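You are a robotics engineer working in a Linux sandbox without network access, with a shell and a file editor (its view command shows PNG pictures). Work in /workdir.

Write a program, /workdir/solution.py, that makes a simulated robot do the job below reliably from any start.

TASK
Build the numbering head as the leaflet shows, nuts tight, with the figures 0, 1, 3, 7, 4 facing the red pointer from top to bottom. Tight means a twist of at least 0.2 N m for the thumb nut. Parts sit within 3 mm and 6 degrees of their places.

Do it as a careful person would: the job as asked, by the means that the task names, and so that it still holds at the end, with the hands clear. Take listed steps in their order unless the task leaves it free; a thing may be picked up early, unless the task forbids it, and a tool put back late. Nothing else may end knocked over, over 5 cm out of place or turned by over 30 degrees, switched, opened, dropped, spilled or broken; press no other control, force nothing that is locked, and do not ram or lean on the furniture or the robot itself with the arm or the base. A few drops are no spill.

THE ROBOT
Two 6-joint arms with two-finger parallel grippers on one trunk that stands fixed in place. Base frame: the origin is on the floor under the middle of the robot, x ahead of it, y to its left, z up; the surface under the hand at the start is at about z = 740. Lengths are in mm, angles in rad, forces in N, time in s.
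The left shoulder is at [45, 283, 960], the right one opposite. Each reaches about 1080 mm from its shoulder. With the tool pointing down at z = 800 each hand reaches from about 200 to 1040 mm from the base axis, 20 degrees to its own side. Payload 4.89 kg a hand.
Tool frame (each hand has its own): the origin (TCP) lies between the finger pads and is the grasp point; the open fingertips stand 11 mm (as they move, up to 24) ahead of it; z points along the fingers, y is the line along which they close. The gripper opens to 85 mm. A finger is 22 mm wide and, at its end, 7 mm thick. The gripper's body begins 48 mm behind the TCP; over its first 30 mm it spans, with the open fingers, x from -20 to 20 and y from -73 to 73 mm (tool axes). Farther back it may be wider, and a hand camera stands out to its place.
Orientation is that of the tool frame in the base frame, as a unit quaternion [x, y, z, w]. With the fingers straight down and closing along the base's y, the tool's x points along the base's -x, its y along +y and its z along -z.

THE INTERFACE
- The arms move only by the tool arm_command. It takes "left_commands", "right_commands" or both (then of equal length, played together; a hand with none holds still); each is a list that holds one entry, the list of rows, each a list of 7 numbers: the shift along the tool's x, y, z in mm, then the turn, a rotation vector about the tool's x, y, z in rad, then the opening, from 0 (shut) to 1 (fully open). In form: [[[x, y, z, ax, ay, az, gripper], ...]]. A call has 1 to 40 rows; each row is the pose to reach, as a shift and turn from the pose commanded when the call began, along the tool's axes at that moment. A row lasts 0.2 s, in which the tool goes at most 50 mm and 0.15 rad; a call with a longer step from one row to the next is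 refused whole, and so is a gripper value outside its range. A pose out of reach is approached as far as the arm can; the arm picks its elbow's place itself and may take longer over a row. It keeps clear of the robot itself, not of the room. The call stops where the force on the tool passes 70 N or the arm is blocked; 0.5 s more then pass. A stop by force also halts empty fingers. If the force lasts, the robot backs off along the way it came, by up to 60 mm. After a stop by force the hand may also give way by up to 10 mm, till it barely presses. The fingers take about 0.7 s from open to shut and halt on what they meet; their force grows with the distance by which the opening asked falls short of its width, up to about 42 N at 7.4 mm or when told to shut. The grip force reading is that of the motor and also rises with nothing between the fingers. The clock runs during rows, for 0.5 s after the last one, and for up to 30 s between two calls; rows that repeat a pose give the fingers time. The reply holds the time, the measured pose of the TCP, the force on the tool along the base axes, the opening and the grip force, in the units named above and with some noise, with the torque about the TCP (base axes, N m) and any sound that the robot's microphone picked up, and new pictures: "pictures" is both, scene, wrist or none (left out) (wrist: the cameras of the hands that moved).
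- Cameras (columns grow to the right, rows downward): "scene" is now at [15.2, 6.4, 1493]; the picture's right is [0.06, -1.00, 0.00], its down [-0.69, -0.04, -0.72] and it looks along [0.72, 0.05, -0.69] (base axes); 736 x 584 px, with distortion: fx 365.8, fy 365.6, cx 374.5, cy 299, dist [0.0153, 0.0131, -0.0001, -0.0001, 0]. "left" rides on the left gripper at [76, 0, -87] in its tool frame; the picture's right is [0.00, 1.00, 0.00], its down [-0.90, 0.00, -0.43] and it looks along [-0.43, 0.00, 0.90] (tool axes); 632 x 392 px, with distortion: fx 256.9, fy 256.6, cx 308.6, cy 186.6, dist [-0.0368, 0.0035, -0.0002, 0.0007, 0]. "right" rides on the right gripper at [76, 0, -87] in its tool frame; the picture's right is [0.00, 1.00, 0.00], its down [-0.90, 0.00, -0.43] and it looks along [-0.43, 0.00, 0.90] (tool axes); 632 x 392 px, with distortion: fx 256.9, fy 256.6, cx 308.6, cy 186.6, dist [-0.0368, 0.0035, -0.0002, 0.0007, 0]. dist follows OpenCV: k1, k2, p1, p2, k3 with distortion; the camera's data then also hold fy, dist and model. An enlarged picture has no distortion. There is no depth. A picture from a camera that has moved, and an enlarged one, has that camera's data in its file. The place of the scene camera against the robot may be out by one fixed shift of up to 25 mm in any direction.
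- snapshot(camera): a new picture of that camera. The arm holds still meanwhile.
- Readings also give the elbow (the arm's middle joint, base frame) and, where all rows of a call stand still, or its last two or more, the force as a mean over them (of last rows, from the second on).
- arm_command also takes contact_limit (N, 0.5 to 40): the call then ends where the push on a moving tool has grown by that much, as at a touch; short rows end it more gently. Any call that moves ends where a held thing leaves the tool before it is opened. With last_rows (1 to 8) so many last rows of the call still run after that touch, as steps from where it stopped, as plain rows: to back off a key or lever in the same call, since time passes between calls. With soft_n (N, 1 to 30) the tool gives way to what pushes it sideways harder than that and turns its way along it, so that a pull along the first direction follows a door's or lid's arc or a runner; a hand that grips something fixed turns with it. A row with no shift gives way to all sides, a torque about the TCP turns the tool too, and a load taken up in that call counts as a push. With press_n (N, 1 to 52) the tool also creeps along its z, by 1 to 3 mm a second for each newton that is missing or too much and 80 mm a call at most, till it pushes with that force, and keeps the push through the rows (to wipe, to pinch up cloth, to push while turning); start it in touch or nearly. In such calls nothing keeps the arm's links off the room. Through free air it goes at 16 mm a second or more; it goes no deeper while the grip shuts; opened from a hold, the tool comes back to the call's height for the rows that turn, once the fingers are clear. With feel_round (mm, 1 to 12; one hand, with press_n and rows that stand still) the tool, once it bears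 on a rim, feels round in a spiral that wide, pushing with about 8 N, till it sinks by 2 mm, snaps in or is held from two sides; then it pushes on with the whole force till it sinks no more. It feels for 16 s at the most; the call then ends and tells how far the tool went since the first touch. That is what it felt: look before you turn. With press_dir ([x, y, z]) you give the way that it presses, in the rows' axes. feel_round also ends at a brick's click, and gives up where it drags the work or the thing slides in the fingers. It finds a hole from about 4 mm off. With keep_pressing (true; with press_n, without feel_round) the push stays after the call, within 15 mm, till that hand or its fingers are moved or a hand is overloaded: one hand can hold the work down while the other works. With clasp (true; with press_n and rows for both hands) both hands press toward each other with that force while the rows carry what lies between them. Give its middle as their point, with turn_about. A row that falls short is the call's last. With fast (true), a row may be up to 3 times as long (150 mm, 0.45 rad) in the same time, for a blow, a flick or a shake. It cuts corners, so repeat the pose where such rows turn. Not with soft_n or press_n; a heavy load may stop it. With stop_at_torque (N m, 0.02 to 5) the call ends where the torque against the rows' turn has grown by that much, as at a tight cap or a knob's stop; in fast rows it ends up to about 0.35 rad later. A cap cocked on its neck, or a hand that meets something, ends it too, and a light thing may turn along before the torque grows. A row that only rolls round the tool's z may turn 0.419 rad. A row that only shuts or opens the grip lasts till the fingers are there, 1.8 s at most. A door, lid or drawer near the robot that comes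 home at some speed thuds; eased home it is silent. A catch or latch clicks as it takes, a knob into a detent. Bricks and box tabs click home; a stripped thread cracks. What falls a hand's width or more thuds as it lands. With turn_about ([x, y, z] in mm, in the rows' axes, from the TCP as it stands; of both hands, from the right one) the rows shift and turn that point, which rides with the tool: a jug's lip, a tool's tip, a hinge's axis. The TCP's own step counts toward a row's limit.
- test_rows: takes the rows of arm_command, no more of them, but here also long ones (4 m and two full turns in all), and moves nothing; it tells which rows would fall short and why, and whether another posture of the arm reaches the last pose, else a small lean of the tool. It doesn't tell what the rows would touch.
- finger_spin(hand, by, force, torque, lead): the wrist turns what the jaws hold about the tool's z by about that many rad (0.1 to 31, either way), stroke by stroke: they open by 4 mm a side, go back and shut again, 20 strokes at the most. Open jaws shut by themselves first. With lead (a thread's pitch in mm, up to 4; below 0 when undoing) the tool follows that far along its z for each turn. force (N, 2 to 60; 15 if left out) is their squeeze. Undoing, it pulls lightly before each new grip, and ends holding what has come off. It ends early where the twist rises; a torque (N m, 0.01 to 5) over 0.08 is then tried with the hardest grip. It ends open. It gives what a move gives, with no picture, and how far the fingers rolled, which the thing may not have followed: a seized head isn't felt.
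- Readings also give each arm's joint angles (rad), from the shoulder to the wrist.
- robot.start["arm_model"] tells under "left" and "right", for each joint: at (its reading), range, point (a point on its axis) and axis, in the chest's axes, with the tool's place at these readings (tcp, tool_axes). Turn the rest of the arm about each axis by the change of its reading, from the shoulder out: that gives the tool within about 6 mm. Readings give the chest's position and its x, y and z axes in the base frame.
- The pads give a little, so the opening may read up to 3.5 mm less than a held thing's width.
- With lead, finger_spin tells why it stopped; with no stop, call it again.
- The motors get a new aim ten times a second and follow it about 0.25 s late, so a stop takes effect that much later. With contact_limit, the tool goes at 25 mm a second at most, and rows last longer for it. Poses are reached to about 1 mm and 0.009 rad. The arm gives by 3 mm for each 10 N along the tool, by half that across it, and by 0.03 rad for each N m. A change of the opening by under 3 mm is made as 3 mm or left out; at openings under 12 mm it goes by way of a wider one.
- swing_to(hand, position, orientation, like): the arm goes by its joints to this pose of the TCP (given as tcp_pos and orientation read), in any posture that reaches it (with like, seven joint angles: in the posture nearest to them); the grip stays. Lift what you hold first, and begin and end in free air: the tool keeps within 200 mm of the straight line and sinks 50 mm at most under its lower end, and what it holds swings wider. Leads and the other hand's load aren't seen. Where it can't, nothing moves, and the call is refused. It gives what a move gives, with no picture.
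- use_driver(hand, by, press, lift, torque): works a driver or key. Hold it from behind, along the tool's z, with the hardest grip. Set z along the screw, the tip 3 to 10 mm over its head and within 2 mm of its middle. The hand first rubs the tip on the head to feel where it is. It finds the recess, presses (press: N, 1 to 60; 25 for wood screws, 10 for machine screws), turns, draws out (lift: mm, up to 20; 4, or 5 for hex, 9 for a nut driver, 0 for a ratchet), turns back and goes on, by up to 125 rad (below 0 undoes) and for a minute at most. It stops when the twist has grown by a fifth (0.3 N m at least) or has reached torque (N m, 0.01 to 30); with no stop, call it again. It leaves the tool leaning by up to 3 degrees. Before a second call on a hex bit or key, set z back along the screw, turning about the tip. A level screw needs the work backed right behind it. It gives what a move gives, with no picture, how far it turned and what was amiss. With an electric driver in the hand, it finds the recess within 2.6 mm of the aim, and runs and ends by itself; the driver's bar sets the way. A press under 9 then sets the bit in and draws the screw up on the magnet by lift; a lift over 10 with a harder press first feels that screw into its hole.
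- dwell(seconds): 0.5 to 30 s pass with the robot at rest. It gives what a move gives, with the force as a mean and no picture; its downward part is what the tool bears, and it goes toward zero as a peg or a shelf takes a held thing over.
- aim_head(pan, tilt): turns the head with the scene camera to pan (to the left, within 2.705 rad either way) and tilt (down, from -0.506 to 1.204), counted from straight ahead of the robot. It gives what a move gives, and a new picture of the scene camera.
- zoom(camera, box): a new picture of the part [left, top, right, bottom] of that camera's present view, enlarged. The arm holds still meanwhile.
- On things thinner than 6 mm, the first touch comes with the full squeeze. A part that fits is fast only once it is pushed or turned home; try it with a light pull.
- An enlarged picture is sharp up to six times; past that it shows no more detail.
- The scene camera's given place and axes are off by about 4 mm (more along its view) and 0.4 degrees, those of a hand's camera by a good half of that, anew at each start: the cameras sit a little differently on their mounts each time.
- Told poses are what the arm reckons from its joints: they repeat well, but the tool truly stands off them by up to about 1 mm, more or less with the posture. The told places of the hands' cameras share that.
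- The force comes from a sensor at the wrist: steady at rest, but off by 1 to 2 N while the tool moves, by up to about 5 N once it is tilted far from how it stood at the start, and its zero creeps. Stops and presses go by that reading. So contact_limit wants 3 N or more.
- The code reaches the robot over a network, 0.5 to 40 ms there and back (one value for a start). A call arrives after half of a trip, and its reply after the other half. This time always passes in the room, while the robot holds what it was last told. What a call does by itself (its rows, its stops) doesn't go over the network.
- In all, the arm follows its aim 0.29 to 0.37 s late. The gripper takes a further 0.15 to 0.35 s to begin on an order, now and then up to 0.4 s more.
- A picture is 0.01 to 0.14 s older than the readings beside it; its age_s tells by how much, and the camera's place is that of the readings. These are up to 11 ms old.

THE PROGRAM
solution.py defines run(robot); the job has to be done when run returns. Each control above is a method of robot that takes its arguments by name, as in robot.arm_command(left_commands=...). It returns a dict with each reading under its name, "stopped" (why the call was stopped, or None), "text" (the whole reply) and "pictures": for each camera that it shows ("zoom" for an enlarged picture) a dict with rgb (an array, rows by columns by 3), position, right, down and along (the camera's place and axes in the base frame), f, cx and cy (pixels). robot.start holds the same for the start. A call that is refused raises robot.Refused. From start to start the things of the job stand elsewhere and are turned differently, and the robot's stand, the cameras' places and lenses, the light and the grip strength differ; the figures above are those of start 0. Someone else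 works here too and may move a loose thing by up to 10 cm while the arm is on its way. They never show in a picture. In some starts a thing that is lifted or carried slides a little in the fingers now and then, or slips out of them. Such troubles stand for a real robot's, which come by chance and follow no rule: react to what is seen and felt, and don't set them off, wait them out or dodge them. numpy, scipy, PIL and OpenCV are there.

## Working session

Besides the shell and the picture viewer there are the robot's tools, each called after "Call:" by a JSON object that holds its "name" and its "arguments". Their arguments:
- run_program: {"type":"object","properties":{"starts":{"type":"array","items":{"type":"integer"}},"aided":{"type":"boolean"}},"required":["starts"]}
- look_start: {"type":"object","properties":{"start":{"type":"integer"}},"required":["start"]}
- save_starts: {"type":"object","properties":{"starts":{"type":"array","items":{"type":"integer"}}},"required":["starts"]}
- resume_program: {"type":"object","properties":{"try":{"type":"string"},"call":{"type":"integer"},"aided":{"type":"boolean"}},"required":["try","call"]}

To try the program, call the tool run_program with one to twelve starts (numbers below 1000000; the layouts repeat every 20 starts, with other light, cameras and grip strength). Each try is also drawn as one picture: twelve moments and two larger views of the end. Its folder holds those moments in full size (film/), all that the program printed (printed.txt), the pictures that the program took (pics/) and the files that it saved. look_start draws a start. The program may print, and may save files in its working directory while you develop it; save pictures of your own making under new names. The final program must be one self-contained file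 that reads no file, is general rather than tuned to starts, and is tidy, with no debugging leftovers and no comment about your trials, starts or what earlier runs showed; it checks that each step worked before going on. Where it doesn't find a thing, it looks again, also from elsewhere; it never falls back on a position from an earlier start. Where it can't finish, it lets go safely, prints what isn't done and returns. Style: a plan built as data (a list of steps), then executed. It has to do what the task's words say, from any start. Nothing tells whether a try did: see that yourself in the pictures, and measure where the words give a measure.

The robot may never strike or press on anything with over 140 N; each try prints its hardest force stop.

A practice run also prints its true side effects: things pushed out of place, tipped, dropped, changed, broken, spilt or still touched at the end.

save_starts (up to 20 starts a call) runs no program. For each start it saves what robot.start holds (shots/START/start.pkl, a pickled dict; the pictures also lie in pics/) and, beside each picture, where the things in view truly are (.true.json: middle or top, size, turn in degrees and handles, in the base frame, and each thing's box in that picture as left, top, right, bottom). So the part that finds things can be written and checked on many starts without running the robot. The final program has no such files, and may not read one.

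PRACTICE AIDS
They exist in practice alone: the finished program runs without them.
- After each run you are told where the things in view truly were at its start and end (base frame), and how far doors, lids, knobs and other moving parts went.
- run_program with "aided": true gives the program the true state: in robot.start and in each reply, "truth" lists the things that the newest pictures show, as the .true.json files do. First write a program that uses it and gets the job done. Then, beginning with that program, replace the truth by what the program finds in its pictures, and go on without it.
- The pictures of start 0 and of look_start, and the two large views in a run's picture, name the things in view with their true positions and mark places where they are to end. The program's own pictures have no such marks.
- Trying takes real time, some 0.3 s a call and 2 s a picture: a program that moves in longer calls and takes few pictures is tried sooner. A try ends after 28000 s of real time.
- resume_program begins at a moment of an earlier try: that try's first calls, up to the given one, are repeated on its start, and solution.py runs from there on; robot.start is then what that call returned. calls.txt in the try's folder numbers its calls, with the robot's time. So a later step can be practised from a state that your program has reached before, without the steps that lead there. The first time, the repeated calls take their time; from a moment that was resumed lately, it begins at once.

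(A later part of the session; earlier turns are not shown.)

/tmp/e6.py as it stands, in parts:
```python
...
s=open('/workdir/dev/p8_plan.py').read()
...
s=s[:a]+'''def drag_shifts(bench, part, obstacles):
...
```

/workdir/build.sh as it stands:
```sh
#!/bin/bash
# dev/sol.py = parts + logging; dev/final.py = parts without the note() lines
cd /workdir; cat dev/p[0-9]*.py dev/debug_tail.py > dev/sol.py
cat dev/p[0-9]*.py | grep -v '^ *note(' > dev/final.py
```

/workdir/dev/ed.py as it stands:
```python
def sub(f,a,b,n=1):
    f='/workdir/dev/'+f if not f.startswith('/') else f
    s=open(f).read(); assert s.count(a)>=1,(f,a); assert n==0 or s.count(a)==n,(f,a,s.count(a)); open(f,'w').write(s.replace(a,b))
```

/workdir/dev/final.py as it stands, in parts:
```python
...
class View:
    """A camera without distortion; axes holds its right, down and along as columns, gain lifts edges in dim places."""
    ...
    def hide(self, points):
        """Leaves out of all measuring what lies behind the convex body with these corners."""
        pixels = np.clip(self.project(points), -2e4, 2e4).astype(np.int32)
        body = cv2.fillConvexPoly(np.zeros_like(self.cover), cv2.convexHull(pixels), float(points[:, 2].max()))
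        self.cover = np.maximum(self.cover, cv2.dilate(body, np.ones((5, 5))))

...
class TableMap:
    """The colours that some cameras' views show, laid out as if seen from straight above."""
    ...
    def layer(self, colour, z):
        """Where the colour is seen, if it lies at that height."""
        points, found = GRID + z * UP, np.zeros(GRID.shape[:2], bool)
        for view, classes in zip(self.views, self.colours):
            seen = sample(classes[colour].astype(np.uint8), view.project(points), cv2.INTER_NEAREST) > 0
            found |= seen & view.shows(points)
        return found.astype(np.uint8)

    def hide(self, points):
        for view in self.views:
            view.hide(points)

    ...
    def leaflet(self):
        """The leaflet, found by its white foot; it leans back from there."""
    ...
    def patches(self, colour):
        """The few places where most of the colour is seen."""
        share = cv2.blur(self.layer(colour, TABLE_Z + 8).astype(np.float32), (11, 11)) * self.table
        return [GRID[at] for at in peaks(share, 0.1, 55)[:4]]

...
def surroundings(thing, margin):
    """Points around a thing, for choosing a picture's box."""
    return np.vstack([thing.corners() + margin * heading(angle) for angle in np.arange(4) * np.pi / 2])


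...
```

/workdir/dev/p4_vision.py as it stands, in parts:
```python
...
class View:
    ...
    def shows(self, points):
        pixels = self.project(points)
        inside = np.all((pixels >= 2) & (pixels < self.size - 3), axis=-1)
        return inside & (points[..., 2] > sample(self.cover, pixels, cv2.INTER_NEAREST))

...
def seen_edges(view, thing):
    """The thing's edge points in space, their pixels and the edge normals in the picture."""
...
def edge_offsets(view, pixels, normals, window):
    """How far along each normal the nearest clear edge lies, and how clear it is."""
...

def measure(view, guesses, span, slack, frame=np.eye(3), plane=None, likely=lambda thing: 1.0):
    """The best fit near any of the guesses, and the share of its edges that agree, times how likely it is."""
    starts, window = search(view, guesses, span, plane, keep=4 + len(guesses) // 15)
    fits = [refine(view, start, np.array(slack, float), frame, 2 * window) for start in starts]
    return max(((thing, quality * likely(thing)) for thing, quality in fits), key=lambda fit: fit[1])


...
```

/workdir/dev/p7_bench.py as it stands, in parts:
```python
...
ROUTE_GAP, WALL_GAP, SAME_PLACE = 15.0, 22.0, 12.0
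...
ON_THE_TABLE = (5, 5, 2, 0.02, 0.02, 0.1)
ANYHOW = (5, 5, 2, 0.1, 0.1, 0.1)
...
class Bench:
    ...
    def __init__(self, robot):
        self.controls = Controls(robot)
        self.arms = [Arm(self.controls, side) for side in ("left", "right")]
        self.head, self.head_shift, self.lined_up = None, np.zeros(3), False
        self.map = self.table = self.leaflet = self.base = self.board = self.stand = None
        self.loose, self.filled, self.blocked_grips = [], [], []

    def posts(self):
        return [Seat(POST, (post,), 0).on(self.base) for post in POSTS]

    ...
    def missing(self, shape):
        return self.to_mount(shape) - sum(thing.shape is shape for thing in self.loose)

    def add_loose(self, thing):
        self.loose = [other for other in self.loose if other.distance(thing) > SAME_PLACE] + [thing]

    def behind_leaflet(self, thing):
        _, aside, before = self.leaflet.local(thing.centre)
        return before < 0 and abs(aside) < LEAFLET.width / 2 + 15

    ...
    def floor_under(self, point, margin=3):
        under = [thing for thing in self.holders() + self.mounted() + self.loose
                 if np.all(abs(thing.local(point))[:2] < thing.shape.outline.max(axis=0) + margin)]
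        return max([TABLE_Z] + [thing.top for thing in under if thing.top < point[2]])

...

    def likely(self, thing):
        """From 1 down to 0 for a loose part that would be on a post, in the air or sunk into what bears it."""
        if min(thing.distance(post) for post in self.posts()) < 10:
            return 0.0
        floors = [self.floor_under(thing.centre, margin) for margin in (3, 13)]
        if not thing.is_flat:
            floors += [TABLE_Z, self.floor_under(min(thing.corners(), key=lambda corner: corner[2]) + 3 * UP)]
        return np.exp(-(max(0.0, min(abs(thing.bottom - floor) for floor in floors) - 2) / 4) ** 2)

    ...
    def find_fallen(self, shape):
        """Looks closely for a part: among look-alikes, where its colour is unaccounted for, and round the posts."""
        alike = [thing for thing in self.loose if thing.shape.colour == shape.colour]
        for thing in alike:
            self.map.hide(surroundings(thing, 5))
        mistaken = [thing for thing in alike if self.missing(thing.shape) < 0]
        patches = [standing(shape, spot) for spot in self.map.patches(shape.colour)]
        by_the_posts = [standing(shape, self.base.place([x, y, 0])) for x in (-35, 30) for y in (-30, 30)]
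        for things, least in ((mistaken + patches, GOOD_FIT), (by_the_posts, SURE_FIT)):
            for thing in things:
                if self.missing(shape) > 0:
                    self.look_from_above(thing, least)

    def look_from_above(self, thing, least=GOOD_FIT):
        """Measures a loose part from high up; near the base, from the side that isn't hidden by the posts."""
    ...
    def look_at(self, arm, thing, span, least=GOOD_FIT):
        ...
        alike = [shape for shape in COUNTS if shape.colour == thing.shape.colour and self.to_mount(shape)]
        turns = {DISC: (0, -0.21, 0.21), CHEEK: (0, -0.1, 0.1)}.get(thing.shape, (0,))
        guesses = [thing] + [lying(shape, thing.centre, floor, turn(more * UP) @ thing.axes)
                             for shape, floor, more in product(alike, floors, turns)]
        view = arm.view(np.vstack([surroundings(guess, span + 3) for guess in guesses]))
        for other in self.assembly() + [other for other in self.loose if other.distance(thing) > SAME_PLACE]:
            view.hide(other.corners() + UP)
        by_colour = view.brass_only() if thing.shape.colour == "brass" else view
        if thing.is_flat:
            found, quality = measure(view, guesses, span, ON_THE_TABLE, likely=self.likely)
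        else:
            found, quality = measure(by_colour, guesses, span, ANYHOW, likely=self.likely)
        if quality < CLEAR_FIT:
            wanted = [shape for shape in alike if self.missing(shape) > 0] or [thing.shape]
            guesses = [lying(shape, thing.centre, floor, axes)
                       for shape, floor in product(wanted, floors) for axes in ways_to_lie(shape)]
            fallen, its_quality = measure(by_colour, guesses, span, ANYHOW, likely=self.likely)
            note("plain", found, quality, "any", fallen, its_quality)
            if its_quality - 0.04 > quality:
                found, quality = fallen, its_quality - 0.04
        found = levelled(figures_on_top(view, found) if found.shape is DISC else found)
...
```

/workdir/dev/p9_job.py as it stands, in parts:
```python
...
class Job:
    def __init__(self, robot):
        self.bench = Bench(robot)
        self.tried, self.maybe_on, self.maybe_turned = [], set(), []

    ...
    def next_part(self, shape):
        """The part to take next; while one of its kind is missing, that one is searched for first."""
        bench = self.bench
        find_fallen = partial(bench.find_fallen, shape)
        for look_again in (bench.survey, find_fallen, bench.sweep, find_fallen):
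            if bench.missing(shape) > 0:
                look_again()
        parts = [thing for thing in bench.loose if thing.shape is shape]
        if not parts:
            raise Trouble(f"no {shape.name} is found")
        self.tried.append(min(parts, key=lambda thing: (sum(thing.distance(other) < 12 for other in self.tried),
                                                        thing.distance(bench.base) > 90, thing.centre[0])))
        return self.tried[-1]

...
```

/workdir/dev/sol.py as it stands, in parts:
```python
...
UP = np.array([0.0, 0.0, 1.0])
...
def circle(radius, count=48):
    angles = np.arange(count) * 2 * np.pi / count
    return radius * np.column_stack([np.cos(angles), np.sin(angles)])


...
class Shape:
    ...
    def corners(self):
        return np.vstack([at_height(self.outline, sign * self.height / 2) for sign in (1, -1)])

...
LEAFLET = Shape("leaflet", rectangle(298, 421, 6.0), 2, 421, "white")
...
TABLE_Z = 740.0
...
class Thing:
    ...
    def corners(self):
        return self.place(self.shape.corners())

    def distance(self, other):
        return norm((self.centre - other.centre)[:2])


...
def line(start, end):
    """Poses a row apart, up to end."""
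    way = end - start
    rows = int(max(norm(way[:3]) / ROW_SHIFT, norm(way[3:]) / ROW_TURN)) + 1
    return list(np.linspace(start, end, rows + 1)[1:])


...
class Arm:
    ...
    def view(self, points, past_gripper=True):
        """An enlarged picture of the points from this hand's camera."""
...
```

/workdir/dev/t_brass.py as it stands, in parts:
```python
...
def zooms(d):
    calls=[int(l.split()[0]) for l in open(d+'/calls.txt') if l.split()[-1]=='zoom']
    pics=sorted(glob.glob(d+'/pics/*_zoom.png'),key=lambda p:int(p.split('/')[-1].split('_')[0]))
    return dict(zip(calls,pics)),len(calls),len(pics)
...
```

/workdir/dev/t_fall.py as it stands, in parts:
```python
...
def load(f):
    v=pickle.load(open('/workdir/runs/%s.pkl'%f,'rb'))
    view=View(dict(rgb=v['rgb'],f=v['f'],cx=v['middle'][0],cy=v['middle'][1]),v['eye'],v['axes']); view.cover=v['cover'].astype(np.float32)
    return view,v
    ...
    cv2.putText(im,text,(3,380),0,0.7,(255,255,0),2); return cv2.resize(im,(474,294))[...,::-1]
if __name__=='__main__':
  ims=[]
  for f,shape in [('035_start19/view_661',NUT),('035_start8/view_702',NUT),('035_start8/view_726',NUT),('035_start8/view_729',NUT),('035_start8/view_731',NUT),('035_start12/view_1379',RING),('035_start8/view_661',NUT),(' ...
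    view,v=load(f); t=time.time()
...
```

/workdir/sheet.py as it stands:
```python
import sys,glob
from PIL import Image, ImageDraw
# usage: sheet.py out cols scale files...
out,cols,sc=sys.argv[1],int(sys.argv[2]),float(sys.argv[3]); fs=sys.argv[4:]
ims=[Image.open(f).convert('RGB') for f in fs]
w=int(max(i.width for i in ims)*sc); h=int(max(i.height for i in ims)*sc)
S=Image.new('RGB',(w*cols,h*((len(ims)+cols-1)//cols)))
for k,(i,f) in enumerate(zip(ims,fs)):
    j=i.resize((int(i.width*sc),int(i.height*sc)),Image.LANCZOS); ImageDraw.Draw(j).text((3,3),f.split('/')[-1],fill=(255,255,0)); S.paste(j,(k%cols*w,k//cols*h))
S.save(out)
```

View /tmp/s.png

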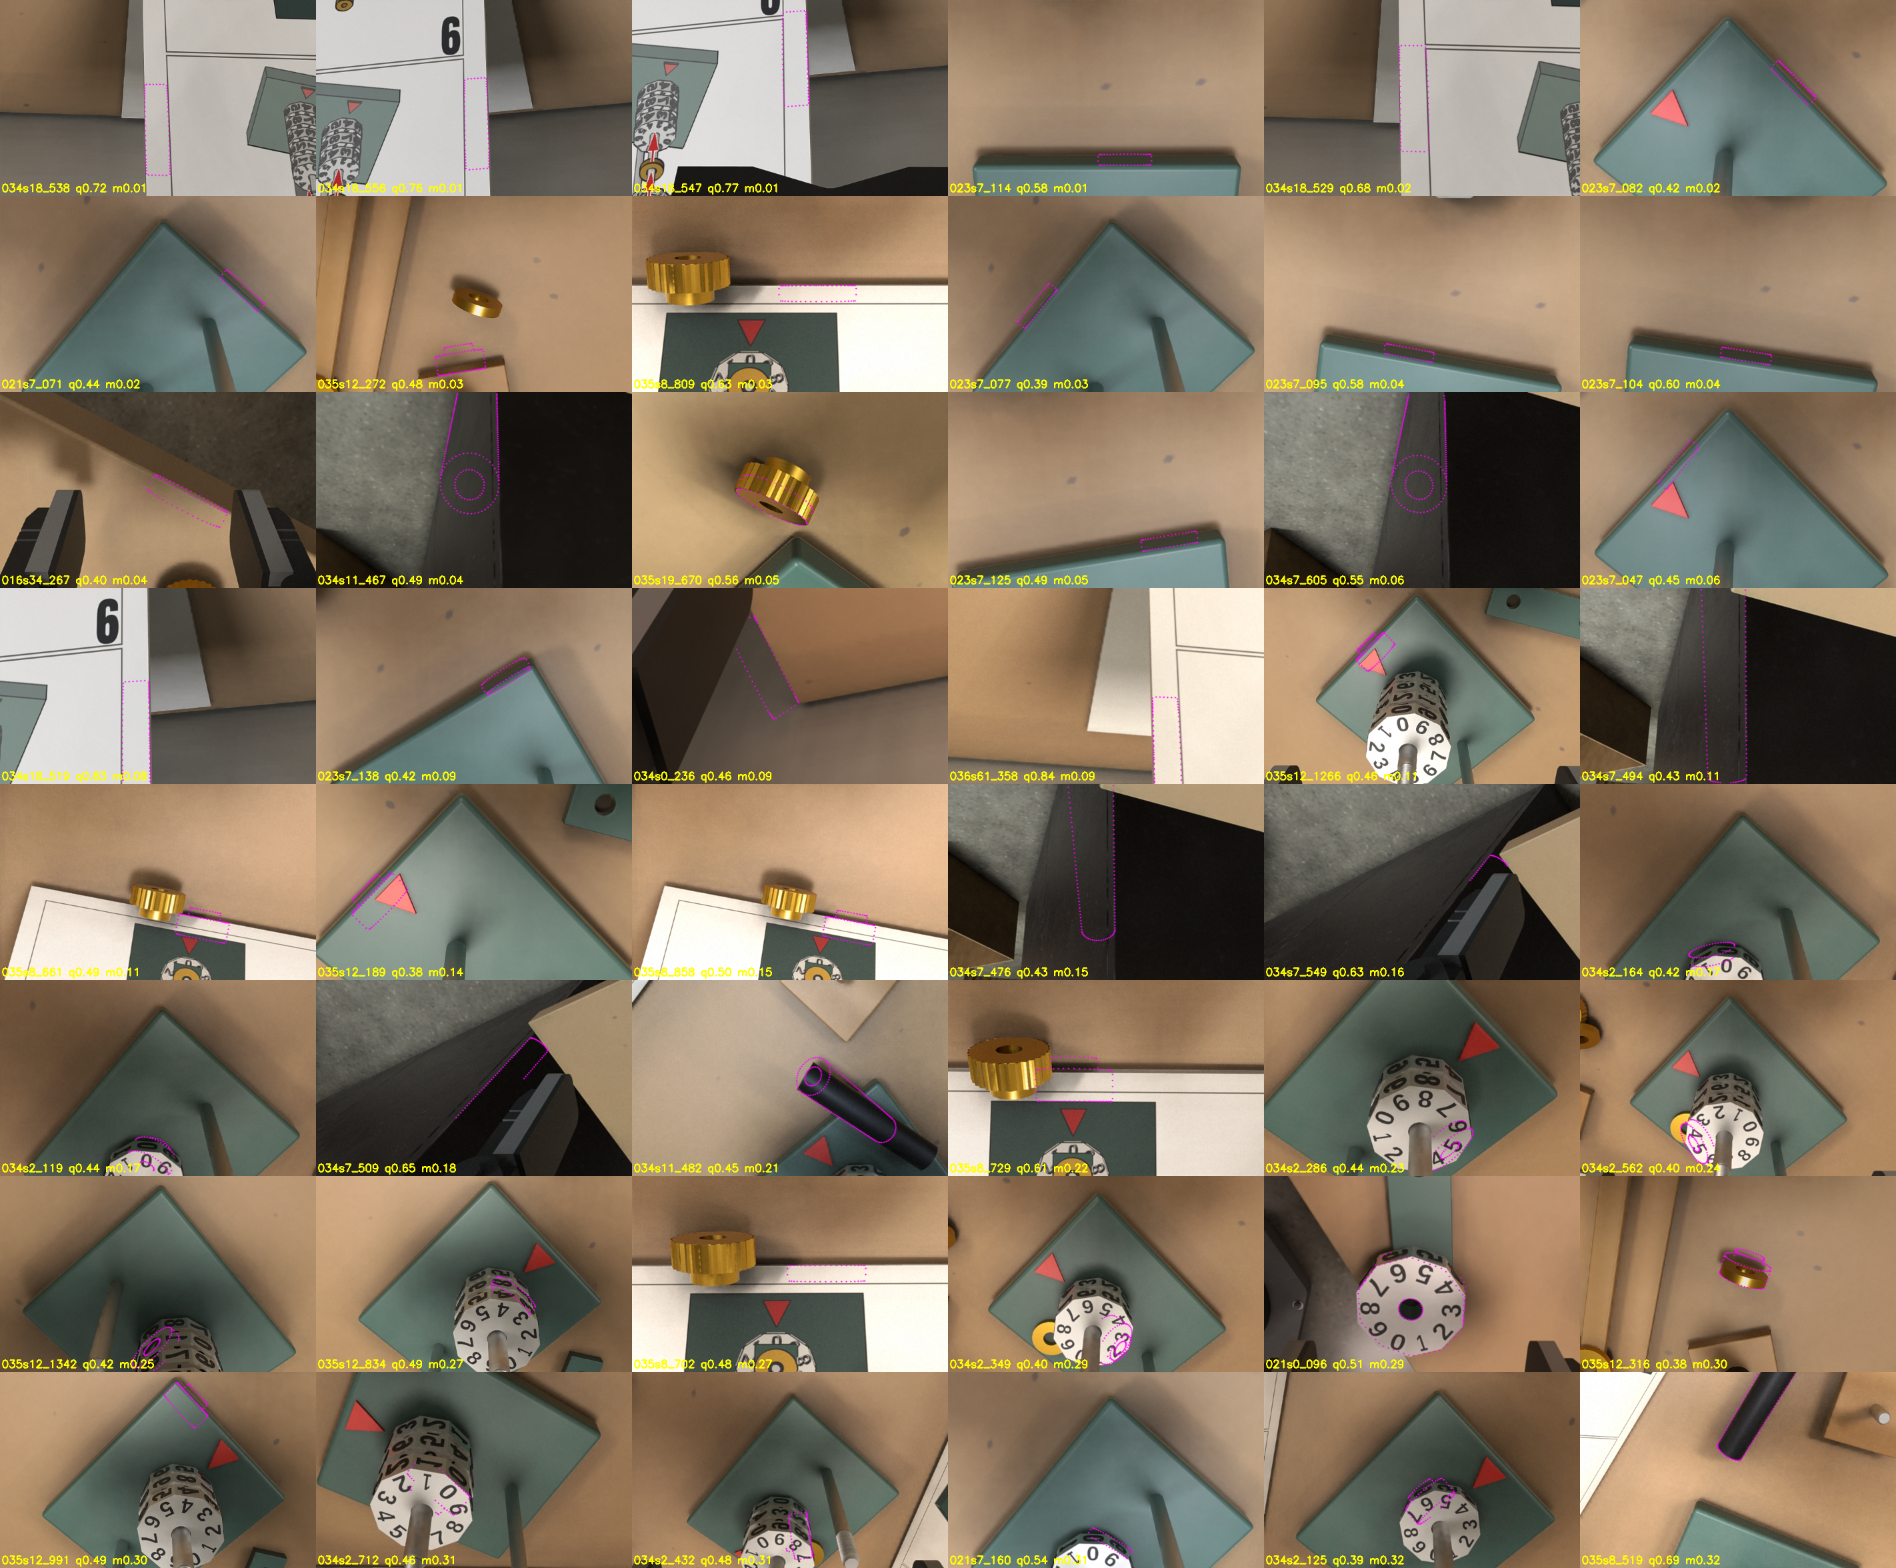

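```bash
cd /workdir/dev && cat > /tmp/e5.py <<'EOF'
import sys; sys.path.insert(0,'/workdir/dev')
from ed import sub
sub('p4_vision.py', '''def measure(view,''', '''def least_agreement(view, thing):
    """The share of the thing's edges that agree, for the direction in which it is least; low for a mere line."""
    points, pixels, normals = seen_edges(view, thing)
    offsets, clearness = edge_offsets(view, pixels, normals, 2.0)
    agree = np.where(view.shows(points), clearness * np.exp(-(offsets / 1.2) ** 2), 0.15)
    weights = (normals @ circle(1, 16).T) ** 8
    totals = weights.sum(axis=0)
    return np.min(agree @ weights[:, totals > np.median(totals) / 4] / totals[totals > np.median(totals) / 4])


def measure(view,''')
sub('p4_vision.py', '''    totals = weights.sum(axis=0)
    return np.min(agree @ weights[:, totals > np.median(totals) / 4] / totals[totals > np.median(totals) / 4])
''', '''    weights = weights[:, weights.sum(axis=0) > np.median(weights.sum(axis=0)) / 4]
    return np.min(agree @ weights / weights.sum(axis=0))
''')
sub('p7_bench.py', "abs(aside) < LEAFLET.width / 2 + 15", "abs(aside) < LEAFLET.width / 2 + 0.7 * thing.shape.width")
sub('p7_bench.py', '''    def likely(self, thing):
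        """From 1 down to 0 for a loose part that would be on a post, in the air or sunk into what bears it."""
        if min(thing.distance(post) for post in self.posts()) < 10:
            return 0.0
        floors = [self.floor_under(thing.centre, margin) for margin in (3, 13)]
        if not thing.is_flat:
            floors += [TABLE_Z, self.floor_under(min(thing.corners(), key=lambda corner: corner[2]) + 3 * UP)]
        return np.exp(''', '''    def likely(self, view, thing):
        """From 1 down to 0 for a loose part that would be on a post, in the air, sunk in, or seen as lines only."""
        if self.behind_leaflet(thing) or min(thing.distance(post) for post in self.posts()) < 10:
            return 0.0
        floors, all_round = [self.floor_under(thing.centre, margin) for margin in (3, 13)], 1.0
        if not thing.is_flat:
            floors += [TABLE_Z, self.floor_under(min(thing.corners(), key=lambda corner: corner[2]) + 3 * UP)]
            all_round = min(1.0, 3 * least_agreement(view, thing))
        return all_round * np.exp(''')
sub('p7_bench.py', '''        if thing.is_flat:
            found, quality = measure(view, guesses, span, ON_THE_TABLE, likely=self.likely)
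        else:
            found, quality = measure(by_colour, guesses, span, ANYHOW, likely=self.likely)
''', '''        likely = partial(self.likely, by_colour)
        if thing.is_flat:
            found, quality = measure(view, guesses, span, ON_THE_TABLE, likely=likely)
        else:
            found, quality = measure(by_colour, guesses, span, ANYHOW, likely=likely)
''')
sub('p7_bench.py', "measure(by_colour, guesses, span, ANYHOW, likely=self.likely)", "measure(by_colour, guesses, span, ANYHOW, likely=likely)")
sub('p7_bench.py', "self.loose, self.filled, self.blocked_grips = [], [], []", "self.loose, self.filled, self.tried, self.blocked_grips = [], [], [], []")
sub('p7_bench.py', '''    def add_loose(self, thing):
''', '''    def tries(self, thing):
        return sum(other.shape is thing.shape and other.distance(thing) < 2 * SAME_PLACE for other in self.tried)

    def lacks(self, shape):
        """Whether a part of that shape is missing, or all that are seen have been tried in vain twice."""
        return self.missing(shape) > 0 or all(self.tries(thing) > 1 for thing in self.loose if thing.shape is shape)

    def add_loose(self, thing):
''')
sub('p7_bench.py', '''                if self.missing(shape) > 0:
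                    self.look_from_above(thing, least)''', '''                if self.lacks(shape):
                    self.look_from_above(thing, least)''')
sub('p9_job.py', "self.tried, self.maybe_on, self.maybe_turned = [], set(), []", "self.maybe_on, self.maybe_turned = set(), []")
sub('p9_job.py', '''            if bench.missing(shape) > 0:
                look_again()''', '''            if bench.lacks(shape):
                look_again()''')
sub('p9_job.py', '''        self.tried.append(min(parts, key=lambda thing: (sum(thing.distance(other) < 12 for other in self.tried),
                                                        thing.distance(bench.base) > 90, thing.centre[0])))
        return self.tried[-1]''', '''        part = min(parts, key=lambda thing: (bench.tries(thing), thing.distance(bench.base) > 90, thing.centre[0]))
        bench.tried.append(part)
        return part''')
EOF
python3 /tmp/e5.py; cd ..; ./build.sh; cat dev/resume_tail.py; sed -n 270,273p runs/036_start61/calls.txt
```

```text
# ---- resuming in the middle: the first SKIP steps of the plan count as done
def run(robot):
    import pickle
    first = pickle.load(open('/workdir/shots/%d/start.pkl' % START, 'rb'))
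    class R:
        start = first
        Refused = robot.Refused
        def __getattr__(self, n): return getattr(robot, n)
    job, plan = Job(R()), make_plan()
    b = job.bench
    b.controls.call('dwell', seconds=0.5)
    for arm in b.arms:
        arm.asked_opening = min(85., max(40., arm.opening)); arm.play(np.zeros((2, 6)))
        if arm.position[2] < 950: arm.rise(950 - arm.position[2])
    b.find_fixtures()
    for step in plan[:SKIP]:
        for seat in step.arguments if step.action is not Job.check else (): b.filled = [o for o in b.filled if (o.shape, o.posts) != (NUT, seat.posts) or seat.shape is not NUT] + [seat]
    job.look_round()
    for step in plan[SKIP:STOP]:
        note("STEP", step.words)
        if not carry_out(job, step): print('FAILED', step.words); break
    job.clear_hands()
270 503.8 s arm_command
271 503.8 s zoom
272 504.0 s zoom
273 506.1 s arm_command
```

Call:
{"name": "save_starts", "arguments": {"starts": [61]}}

```text
shots/61: start.pkl, pics/000_scene.true.json, pics/000_right.true.json, pics/000_left.true.json
```

```bash
cd /workdir && (cat dev/sol.py; echo "START=61; SKIP=11; STOP=12; ATTEMPTS=3"; cat dev/resume_tail.py) > solution.py
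```

```text
(no output)
```

Call:
{"name": "resume_program", "arguments": {"try": "runs/036_start61", "call": 272}}

```text
start 61: the program ran to its end; ended at 1233 s after 259 calls; force stops 0; side effects: none; picture: runs/038_start61/film.png
truly, at the start (base frame, mm): numbering head base middle [850.0, -42.0, 805.0], turned -100.0 degrees; spacer ring middle [717.0, -270.0, 758.0], turned -91.0 degrees; figure disc middle [844.0, 90.0, 746.0], turned -28.0 degrees; spacer ring middle [777.0, -271.0, 758.0], turned -91.0 degrees; figure disc middle [727.0, 260.0, 746.0], turned 82.0 degrees; spacer ring middle [837.0, -272.0, 758.0], turned -91.0 degrees; figure disc middle [901.0, 213.0, 746.0], turned 34.0 degrees; spacer ring middle [897.0, -273.0, 758.0], turned -91.0 degrees; figure disc middle [879.0, 300.0, 746.0], turned -143.0 degrees; spacer ring middle [957.0, -274.0, 758.0], turned -91.0 degrees; figure disc middle [844.0, 411.0, 746.0], turned 117.0 degrees; distance sleeve middle [921.0, -158.0, 795.0], turned -96.0 degrees; top cheek middle [819.0, -153.0, 744.0], turned 96.0 degrees; thumb nut middle [1038.0, -416.0, 747.0], turned -56.0 degrees; thumb nut middle [1026.0, -294.0, 747.0], turned -4.0 degrees; spacer board middle [837.0, -272.0, 748.0], turned -91.0 degrees
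truly, at the end (base frame, mm): numbering head base middle [826.0, -53.0, 805.0], turned -92.0 degrees; spacer ring middle [812.0, -52.0, 760.0], turned -85.0 degrees; figure disc middle [954.0, 59.0, 764.0], turned -160.0 degrees; spacer ring middle [812.0, -52.0, 778.0], turned -90.0 degrees; figure disc middle [812.0, -52.0, 769.0], turned 123.0 degrees; spacer ring middle [812.0, -52.0, 796.0], turned -90.0 degrees; figure disc middle [812.0, -52.0, 823.0], turned -128.0 degrees; spacer ring middle [812.0, -52.0, 814.0], turned -90.0 degrees; figure disc middle [812.0, -52.0, 805.0], turned 160.0 degrees; spacer ring middle [812.0, -52.0, 832.0], turned -89.0 degrees; figure disc middle [812.0, -52.0, 787.0], turned 16.0 degrees; distance sleeve middle [921.0, -158.0, 795.0], turned -96.0 degrees; top cheek middle [819.0, -153.0, 744.0], turned 96.0 degrees; thumb nut middle [1038.0, -416.0, 747.0], turned -56.0 degrees; thumb nut middle [1026.0, -294.0, 747.0], turned -4.0 degrees
put on the disc with figure 0: the figure disc isn't where it was
put on the disc with figure 0: the figure disc isn't where it was
put on the disc with figure 0: the figure disc isn't where it was
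FAILED put on the disc with figure 0
```

```bash
cd /workdir && d=runs/038_start61; grep -v ' base base\| read \| seat ' $d/log.txt | cut -c1-260 | head -50; python3 sheet.py /tmp/s.png 4 0.7 $(ls $d/fit_*part.jpg | head -16)
```

```text
20 t561 eye error [ 0.67  0.95 -0.94]
28 t582 eye error [-4.21  0.01  2.75]
31 t589 head shift [-0.7  -6.31 -4.48]
35 t589 survey base[826.28 -51.83 748.74] y177.6 a[ 0.2 -0.2] leaflet[1042.79   50.83  872.16] y-1.4 a[-50.8   1.3] None nut[1023.01 -293.8   747.  ] y-0.2 a[0. 0.] nut[1034.01 -415.26  747.  ] y0.1 a[0. 0.] sleeve[ 919.76 -156.86  795.  ] y0.2 a[0. 0.] cheek[
35 t589 STEP put on the disc with figure 0
49 t612 survey base[826.31 -51.83 748.74] y177.6 a[ 0.2 -0.2] leaflet[1042.79   50.83  872.16] y-1.4 a[-50.8   1.3] None nut[1023.06 -293.83  747.  ] y-0.2 a[0. 0.] nut[1033.97 -415.22  747.  ] y0.1 a[0. 0.] sleeve[ 919.88 -156.87  795.  ] y0.1 a[0. 0.] cheek[
53 t623 plain disc[1157.48 -162.31  746.8 ] y0.1 a[ 0.3 -0.5] 0.00 any disc[1162.06 -221.01  758.9 ] y0.0 a[35.1 -0.3] 0.09
53 t623 part disc[1162.06 -221.01  758.9 ] y0.0 a[35.1 -0.3] 0.05
55 t630 plain disc[1112.6  -178.22  746.44] y-0.6 a[-0.   0.2] 0.00 any disc[1103.11 -152.41  761.84] y99.4 a[  9.6 -56.1] 0.00
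55 t630 part disc[1112.6  -178.22  746.44] y-0.6 a[-0. -0.] 0.00
57 t637 plain disc[1183.38 -566.28  746.58] y-14.1 a[-0.1 -0.3] 0.09 any disc[1183.04 -554.02  758.8 ] y0.1 a[-35.8   0.3] 0.11
57 t637 part disc[1183.38 -566.28  746.58] y-14.1 a[-0. -0.] 0.09
59 t643 plain disc[1184.78 -456.33  746.63] y11.5 a[0.1 0.1] 0.08 any disc[1163.2  -431.28  758.71] y-0.1 a[36.1 -0.2] 0.09
59 t643 part disc[1184.78 -456.33  746.63] y11.5 a[-0. -0.] 0.08
61 t653 plain disc[873.09 -20.81 763.77] y-13.1 a[0.2 0.3] 0.19 any disc[887.7  -24.37 781.56] y-170.0 a[-57.3   0.8] 0.46
61 t653 part disc[887.7  -24.37 781.56] y-170.0 a[-57.3   0.8] 0.42
64 t673 plain disc[867.79 -89.02 746.2 ] y-2.6 a[-0.1 -0.1] 0.22 any disc[885.82 -91.59 781.65] y147.0 a[57.2 -2.7] 0.47
64 t673 part disc[885.82 -91.59 781.65] y147.0 a[57.2 -2.7] 0.43
67 t691 plain disc[804.46 -44.88 841.08] y-3.1 a[-0.2  0.6] 0.32 any disc[792.17 -29.65 857.8 ] y28.4 a[45.1 30.3] 0.45
67 t691 part disc[792.17 -29.65 857.8 ] y28.4 a[45.1 30.3] 0.41
69 t709 plain disc[774.7  -70.   840.47] y-14.0 a[0.2 0.3] 0.00 any disc[784.14 -67.52 781.48] y61.1 a[24.1 47.7] 0.54
69 t709 part disc[784.14 -67.52 781.48] y61.1 a[24.1 47.7] 0.50
95 t767 survey base[826.31 -51.83 748.74] y177.6 a[ 0.2 -0.2] leaflet[1042.79   50.83  872.16] y-1.4 a[-50.8   1.3] None nut[1024.94 -294.1   747.  ] y0.3 a[0. 0.] nut[1038.31 -416.39  747.  ] y0.0 a[0. 0.] sleeve[ 921.44 -156.87  795.  ] y-1.9 a[0. 0.] cheek[
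97 t776 plain disc[1147.14 -162.74  746.5 ] y0.4 a[-0.1 -0.1] 0.00 any disc[1097.9  -157.65  761.92] y102.1 a[  7.5 -56.6] 0.00
97 t776 part disc[1147.14 -162.74  746.5 ] y0.4 a[-0. -0.] 0.00
99 t781 plain disc[ 990.25 -156.76  746.48] y-0.9 a[-0.2 -0.2] 0.00 any disc[1043.88 -169.05  763.36] y94.3 a[-4.4 57. ] 0.00
99 t781 part disc[ 990.25 -156.76  746.48] y-0.9 a[-0. -0.] 0.00
101 t788 plain disc[ 845.63 -153.    745.86] y-1.3 a[ 0.1 -0. ] 0.18 any disc[ 824.48 -165.22  772.69] y96.2 a[  5.4 -55.4] 0.61
101 t788 part disc[ 824.48 -165.22  772.69] y96.2 a[  5.4 -55.4] 0.57
101 t788 grasp right [ 824.48 -165.22  787.03    1.67    0.  ] 64.80 False
104 t799 plain disc[ 834.49 -169.14  773.05] y92.5 a[  5.8 -55.1] 0.18 any disc[ 834.21 -170.2   772.77] y98.2 a[-6.6 53.9] 0.30
104 t799 part disc[ 834.21 -170.2   772.77] y98.2 a[-6.6 53.9] 0.26
104 t799 TROUBLE the figure disc isn't where it was
110 t812 survey base[826.33 -51.84 748.72] y177.6 a[ 0.2 -0.2] leaflet[1042.79   50.83  872.16] y-1.4 a[-50.8   1.3] None nut[1023.03 -293.86  747.  ] y-0.2 a[0. 0.] nut[1033.93 -415.36  747.  ] y0.1 a[0. 0.] sleeve[ 919.79 -156.96  795.  ] y0.1 a[0. 0.] cheek
126 t833 survey base[826.33 -51.83 748.73] y177.6 a[ 0.2 -0.2] leaflet[1042.79   50.83  872.16] y-1.4 a[-50.8   1.3] None nut[1023.04 -293.72  747.  ] y-0.2 a[0. 0.] nut[1033.97 -415.19  747.  ] y0.1 a[0. 0.] sleeve[ 919.87 -156.84  795.  ] y0.1 a[0. 0.] cheek
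130 t844 plain disc[1156.86 -162.3   746.62] y-0.9 a[0.4 0.2] 0.00 any disc[1183.19 -198.74  758.43] y-0.0 a[35.  -0.2] 0.07
130 t844 part disc[1183.19 -198.74  758.43] y-0.0 a[35.  -0.2] 0.03
132 t849 plain disc[1111.97 -178.41  746.35] y-1.4 a[0.1 0.2] 0.00 any disc[1104.22 -152.29  762.05] y99.6 a[  9.8 -56.1] 0.00
132 t849 part disc[1111.97 -178.41  746.35] y-1.4 a[-0. -0.] 0.00
134 t856 plain disc[1179.09 -567.32  746.22] y-12.0 a[-0.3 -0.4] 0.10 any disc[1165.92 -559.32  758.67] y-0.7 a[-35.5   0.4] 0.11
134 t856 part disc[1179.09 -567.32  746.22] y-12.0 a[-0. -0.] 0.10
136 t861 plain disc[1184.97 -449.99  746.58] y12.7 a[0.  0.1] 0.09 any disc[1163.07 -442.35  758.71] y0.1 a[-36.2   0.2] 0.10
136 t861 part disc[1184.97 -449.99  746.58] y12.7 a[-0. -0.] 0.09
138 t870 plain disc[870.21 -22.06 745.79] y-1.2 a[ 0.2 -0. ] 0.22 any disc[887.91 -23.86 781.72] y178.3 a[-57.3   1. ] 0.47
138 t870 part disc[887.91 -23.86 781.72] y178.3 a[-57.3   1. ] 0.43
141 t886 plain disc[868.64 -91.09 765.05] y12.9 a[-0.2 -0.4] 0.20 any disc[885.95 -91.54 781.27] y-163.7 a[57.2 -2.3] 0.44
141 t886 part disc[885.95 -91.54 781.27] y-163.7 a[57.2 -2.3] 0.40
144 t900 plain disc[807.91 -27.29 840.65] y13.3 a[0.1 0.3] 0.31 any disc[798.91 -39.76 849.66] y-178.9 a[17.7  0.4] 0.44
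144 t900 part disc[798.91 -39.76 849.66] y-178.9 a[-17.7  -0.4] 0.40
146 t918 plain disc[774.12 -71.08 840.48] y-5.7 a[-0.8  0.3] 0.00 any disc[793.96 -68.33 854.01] y114.4 a[ 23.4 -49. ] 0.38
```

View /tmp/s.png

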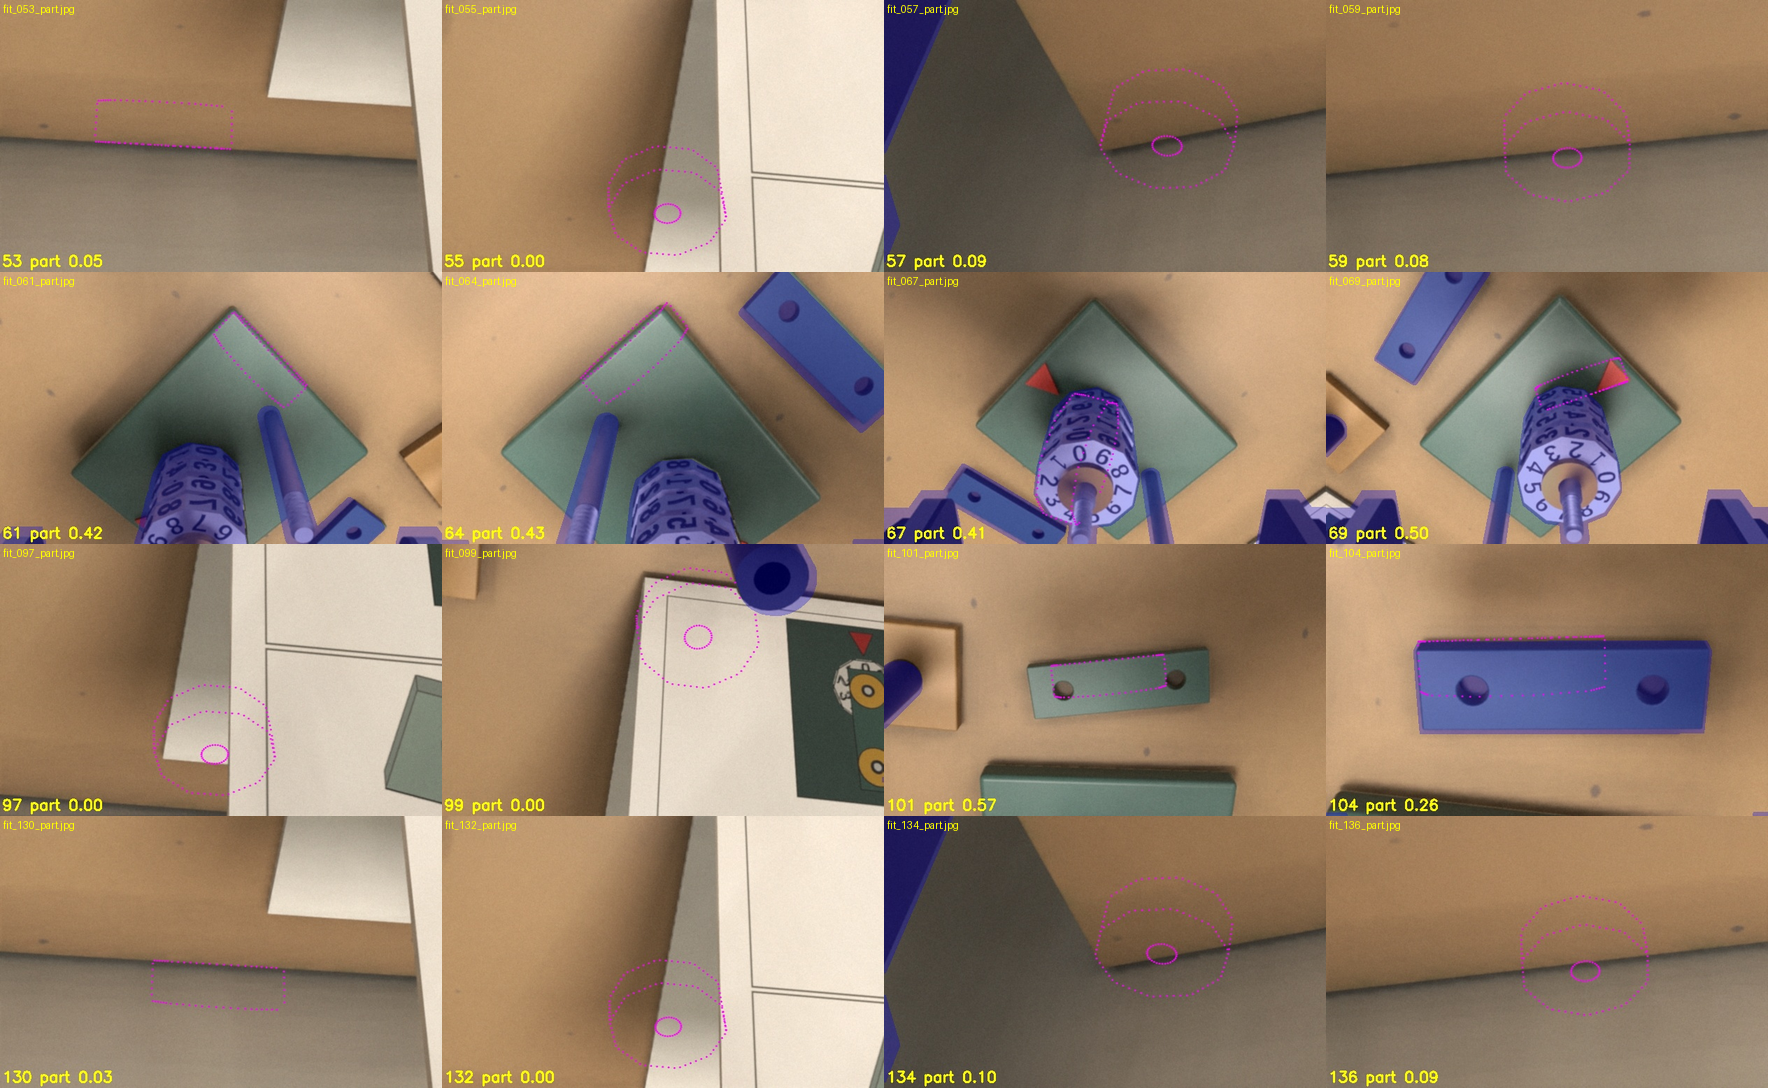

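```bash
cd /workdir && cat > dev/t_patch.py <<'EOF'
import sys,json
sys.path.insert(0,'/workdir/dev')
from t_brass import zooms
from final import *
def pic(p):
    j=json.load(open(p.replace('.png','.json'))); j['rgb']=cv2.imread(p)[...,::-1].copy(); return j
Z,a,b=zooms('/workdir/runs/038_start61'); print(a,b,[k for k in Z if 44<k<97])
EOF
python3 dev/t_patch.py; head -3 runs/038_start61/calls.txt; ls runs/038_start61/pics | head -5
```

```text
223 134 [48, 51, 53, 58, 59, 65, 66, 69, 71, 76, 77, 84, 85, 88, 90, 95, 96]
1 3.5 s arm_command
2 6.9 s arm_command
3 8.0 s aim_head
312_zoom.json
312_zoom.png
319_scene.json
319_scene.png
320_zoom.json
```

```bash
cd /workdir && cat > dev/t_patch.py <<'EOF'
import sys,json,glob
sys.path.insert(0,'/workdir/dev')
from final import *
def pic(p):
    j=json.load(open(p.replace('.png','.json'))); j['rgb']=cv2.imread(p)[...,::-1].copy(); return j
d='/workdir/runs/038_start61'
calls=[int(l.split()[0])-272 for l in open(d+'/calls.txt') if l.split()[-1]=='zoom' and int(l.split()[0])>=272]
pics=sorted(glob.glob(d+'/pics/*_zoom.png'),key=lambda p:int(p.split('/')[-1].split('_')[0]))
Z=dict(zip(calls,pics))
shift=np.array([-0.7,-6.31,-4.48])
head=[View(pic(Z[k]),np.array(pic(Z[k])['position'])+shift) for k in (46,47,48)]
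m=TableMap([head]); leaf=m.leaflet(); m.hide(leaf.corners())
sw=[View(pic(Z[k])) for k in Z if 70<=k<=95]
m2=TableMap([sw[:6],sw[6:]],m.table); m2.hide(surroundings(leaf,8))
if __name__=='__main__':
  print(len(calls),len(pics),[k for k in Z if 44<k<97])
  ims=[]
  for t in (m,m2):
    L=t.layer('white',TABLE_Z+8); im=np.dstack([L*255,L*255,t.table*120]).astype(np.uint8)
    cv2.circle(im,(int((59+900)/2),int((954-450)/2)),14,(0,255,0),1); ims.append(im[::-1,::-1][20:,100:-100])
    print(t.patches('white'))
  cv2.imwrite('/tmp/s.png',cv2.resize(np.hstack(ims),None,fx=1.3,fy=1.3))
  cv2.imwrite('/tmp/s2.png',np.vstack([np.hstack([cv2.resize(np.where(v.cover[...,None]>0,v.rgb//2,v.rgb)[...,::-1],(474,294)) for v in sw[i:i+3]]) for i in (0,3)]))
EOF
python3 dev/t_patch.py
```

```text
134 134 [46, 47, 48, 49, 53, 55, 57, 59, 61, 64, 67, 69, 72, 74, 76, 78, 80, 82, 85, 87, 89, 91, 93, 95]
[array([1182., -198.,    0.]), array([1082., -184.,    0.]), array([888., -70.,   0.]), array([1180., -588.,    0.])]
[array([794., -12.,   0.]), array([816., -90.,   0.]), array([842., -42.,   0.]), array([1024., -164.,    0.])]
```

View /tmp/s.png

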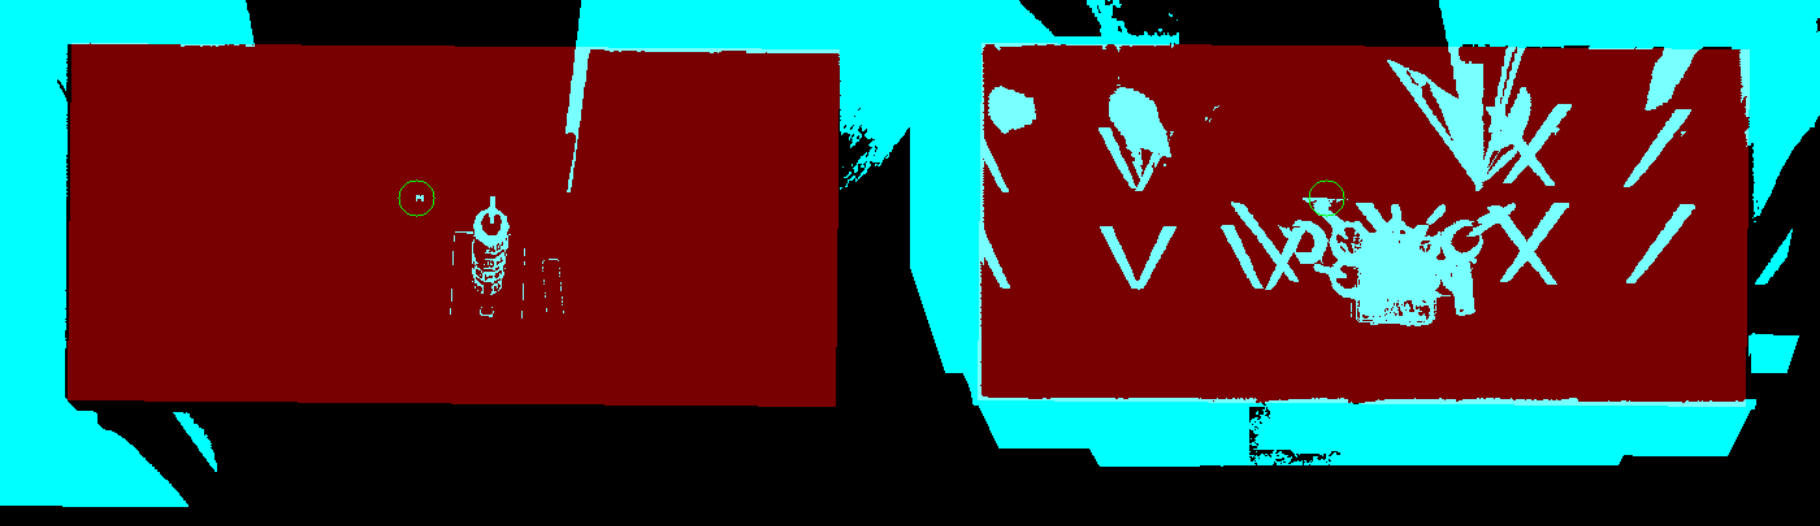

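View /tmp/s2.png

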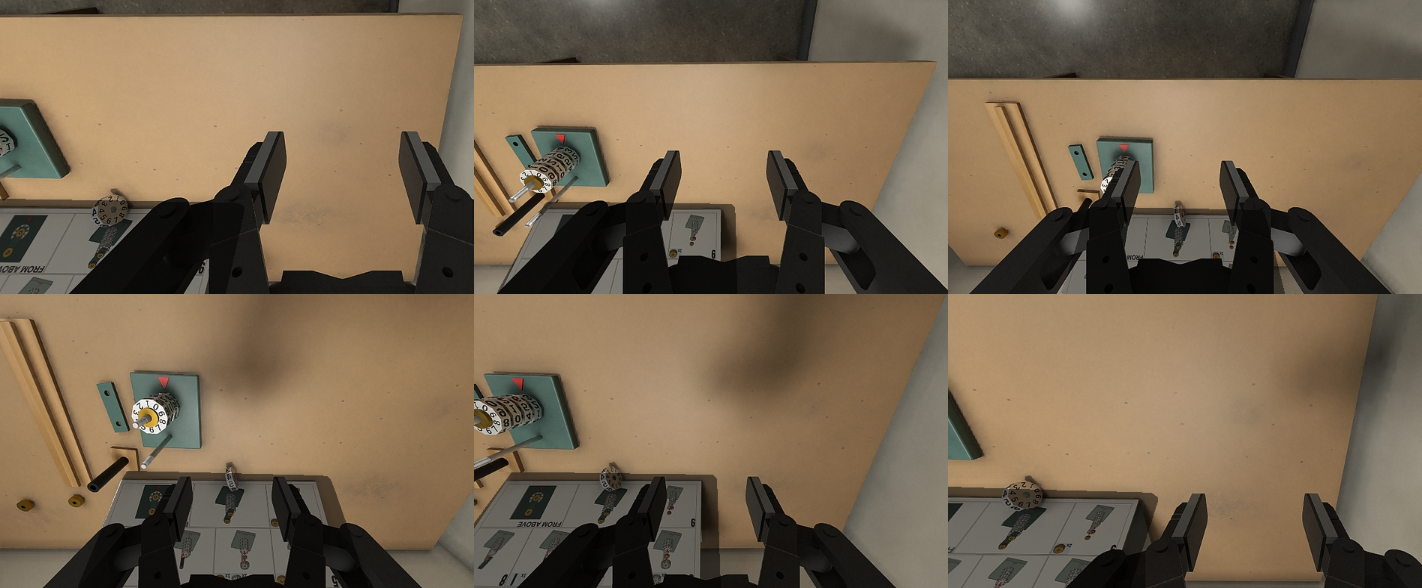

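```bash
cd /workdir && cat > dev/t_diff.py <<'EOF'
import sys,json,glob,re
sys.path.insert(0,'/workdir/dev')
from t_brass import zooms
from final import *
def pic(p):
    j=json.load(open(p.replace('.png','.json'))); j['rgb']=cv2.imread(p)[...,::-1].copy(); return j
ims=[]
for d,which in (('036_start61',-1),('035_start8',-1),('035_start19',-1),('035_start12',3)):
    d='/workdir/runs/'+d; Z,_,_=zooms(d)
    S=[int(l.split()[0]) for l in open(d+'/log.txt') if ' survey ' in l]
    S=[s for s in S if pic(Z[s])['position'][2]>1400]
    def tiles(s):
        ks=[k for k in sorted(Z) if k<s][-3:]; return [View(pic(Z[k])) for k in ks]
    A,B=tiles(S[0]),tiles(S[which]); row=[]
    for a,b in zip(A,B):
        print(a.rgb.shape,b.rgb.shape,a.f,b.f,(a.middle-b.middle),a.eye-b.eye)
    a,b=A[1],B[1]
    change=np.log(b.smooth+8)-np.log(a.smooth+8); change=abs(change-np.median(change,axis=(0,1))).max(axis=2)
    ims.append(np.hstack([b.rgb[...,::-1],cv2.applyColorMap(np.clip(change*255,0,255).astype(np.uint8),cv2.COLORMAP_JET)])[:450])
cv2.imwrite('/tmp/s.png',cv2.resize(np.vstack(ims),None,fx=0.8,fy=0.8))
EOF
python3 dev/t_diff.py
```

```text
(582, 736, 3) (582, 736, 3) 1071.0 1071.0 [0. 0.] [ 0.  -0.1  0. ]
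(582, 736, 3) (582, 736, 3) 1206.6 1206.6 [0. 0.] [-0.1  0.   0. ]
(582, 736, 3) (582, 736, 3) 1064.6 1064.6 [0. 0.] [-0.1  0.   0. ]
(582, 736, 3) (582, 736, 3) 1060.2 1060.2 [0. 0.] [0. 0. 0.]
(582, 736, 3) (582, 736, 3) 1187.6 1187.6 [0. 0.] [ 0.  -0.1  0. ]
(582, 736, 3) (582, 736, 3) 1047.8 1047.8 [0. 0.] [0. 0. 0.]
(582, 736, 3) (582, 736, 3) 1052.2 1052.2 [0. 0.] [ 0.  -0.1  0. ]
(582, 736, 3) (582, 736, 3) 1188.2 1188.2 [0. 0.] [-0.1 -0.1  0. ]
(582, 736, 3) (582, 736, 3) 1049.6 1049.6 [0. 0.] [0.  0.1 0. ]
(582, 736, 3) (582, 736, 3) 1064.1 1064.1 [0. 0.] [0.  0.1 0. ]
(582, 736, 3) (582, 736, 3) 1197.9 1197.9 [0. 0.] [0.1 0.  0. ]
(582, 736, 3) (582, 736, 3) 1068.2 1068.2 [0. 0.] [ 0.  -0.1  0. ]
```

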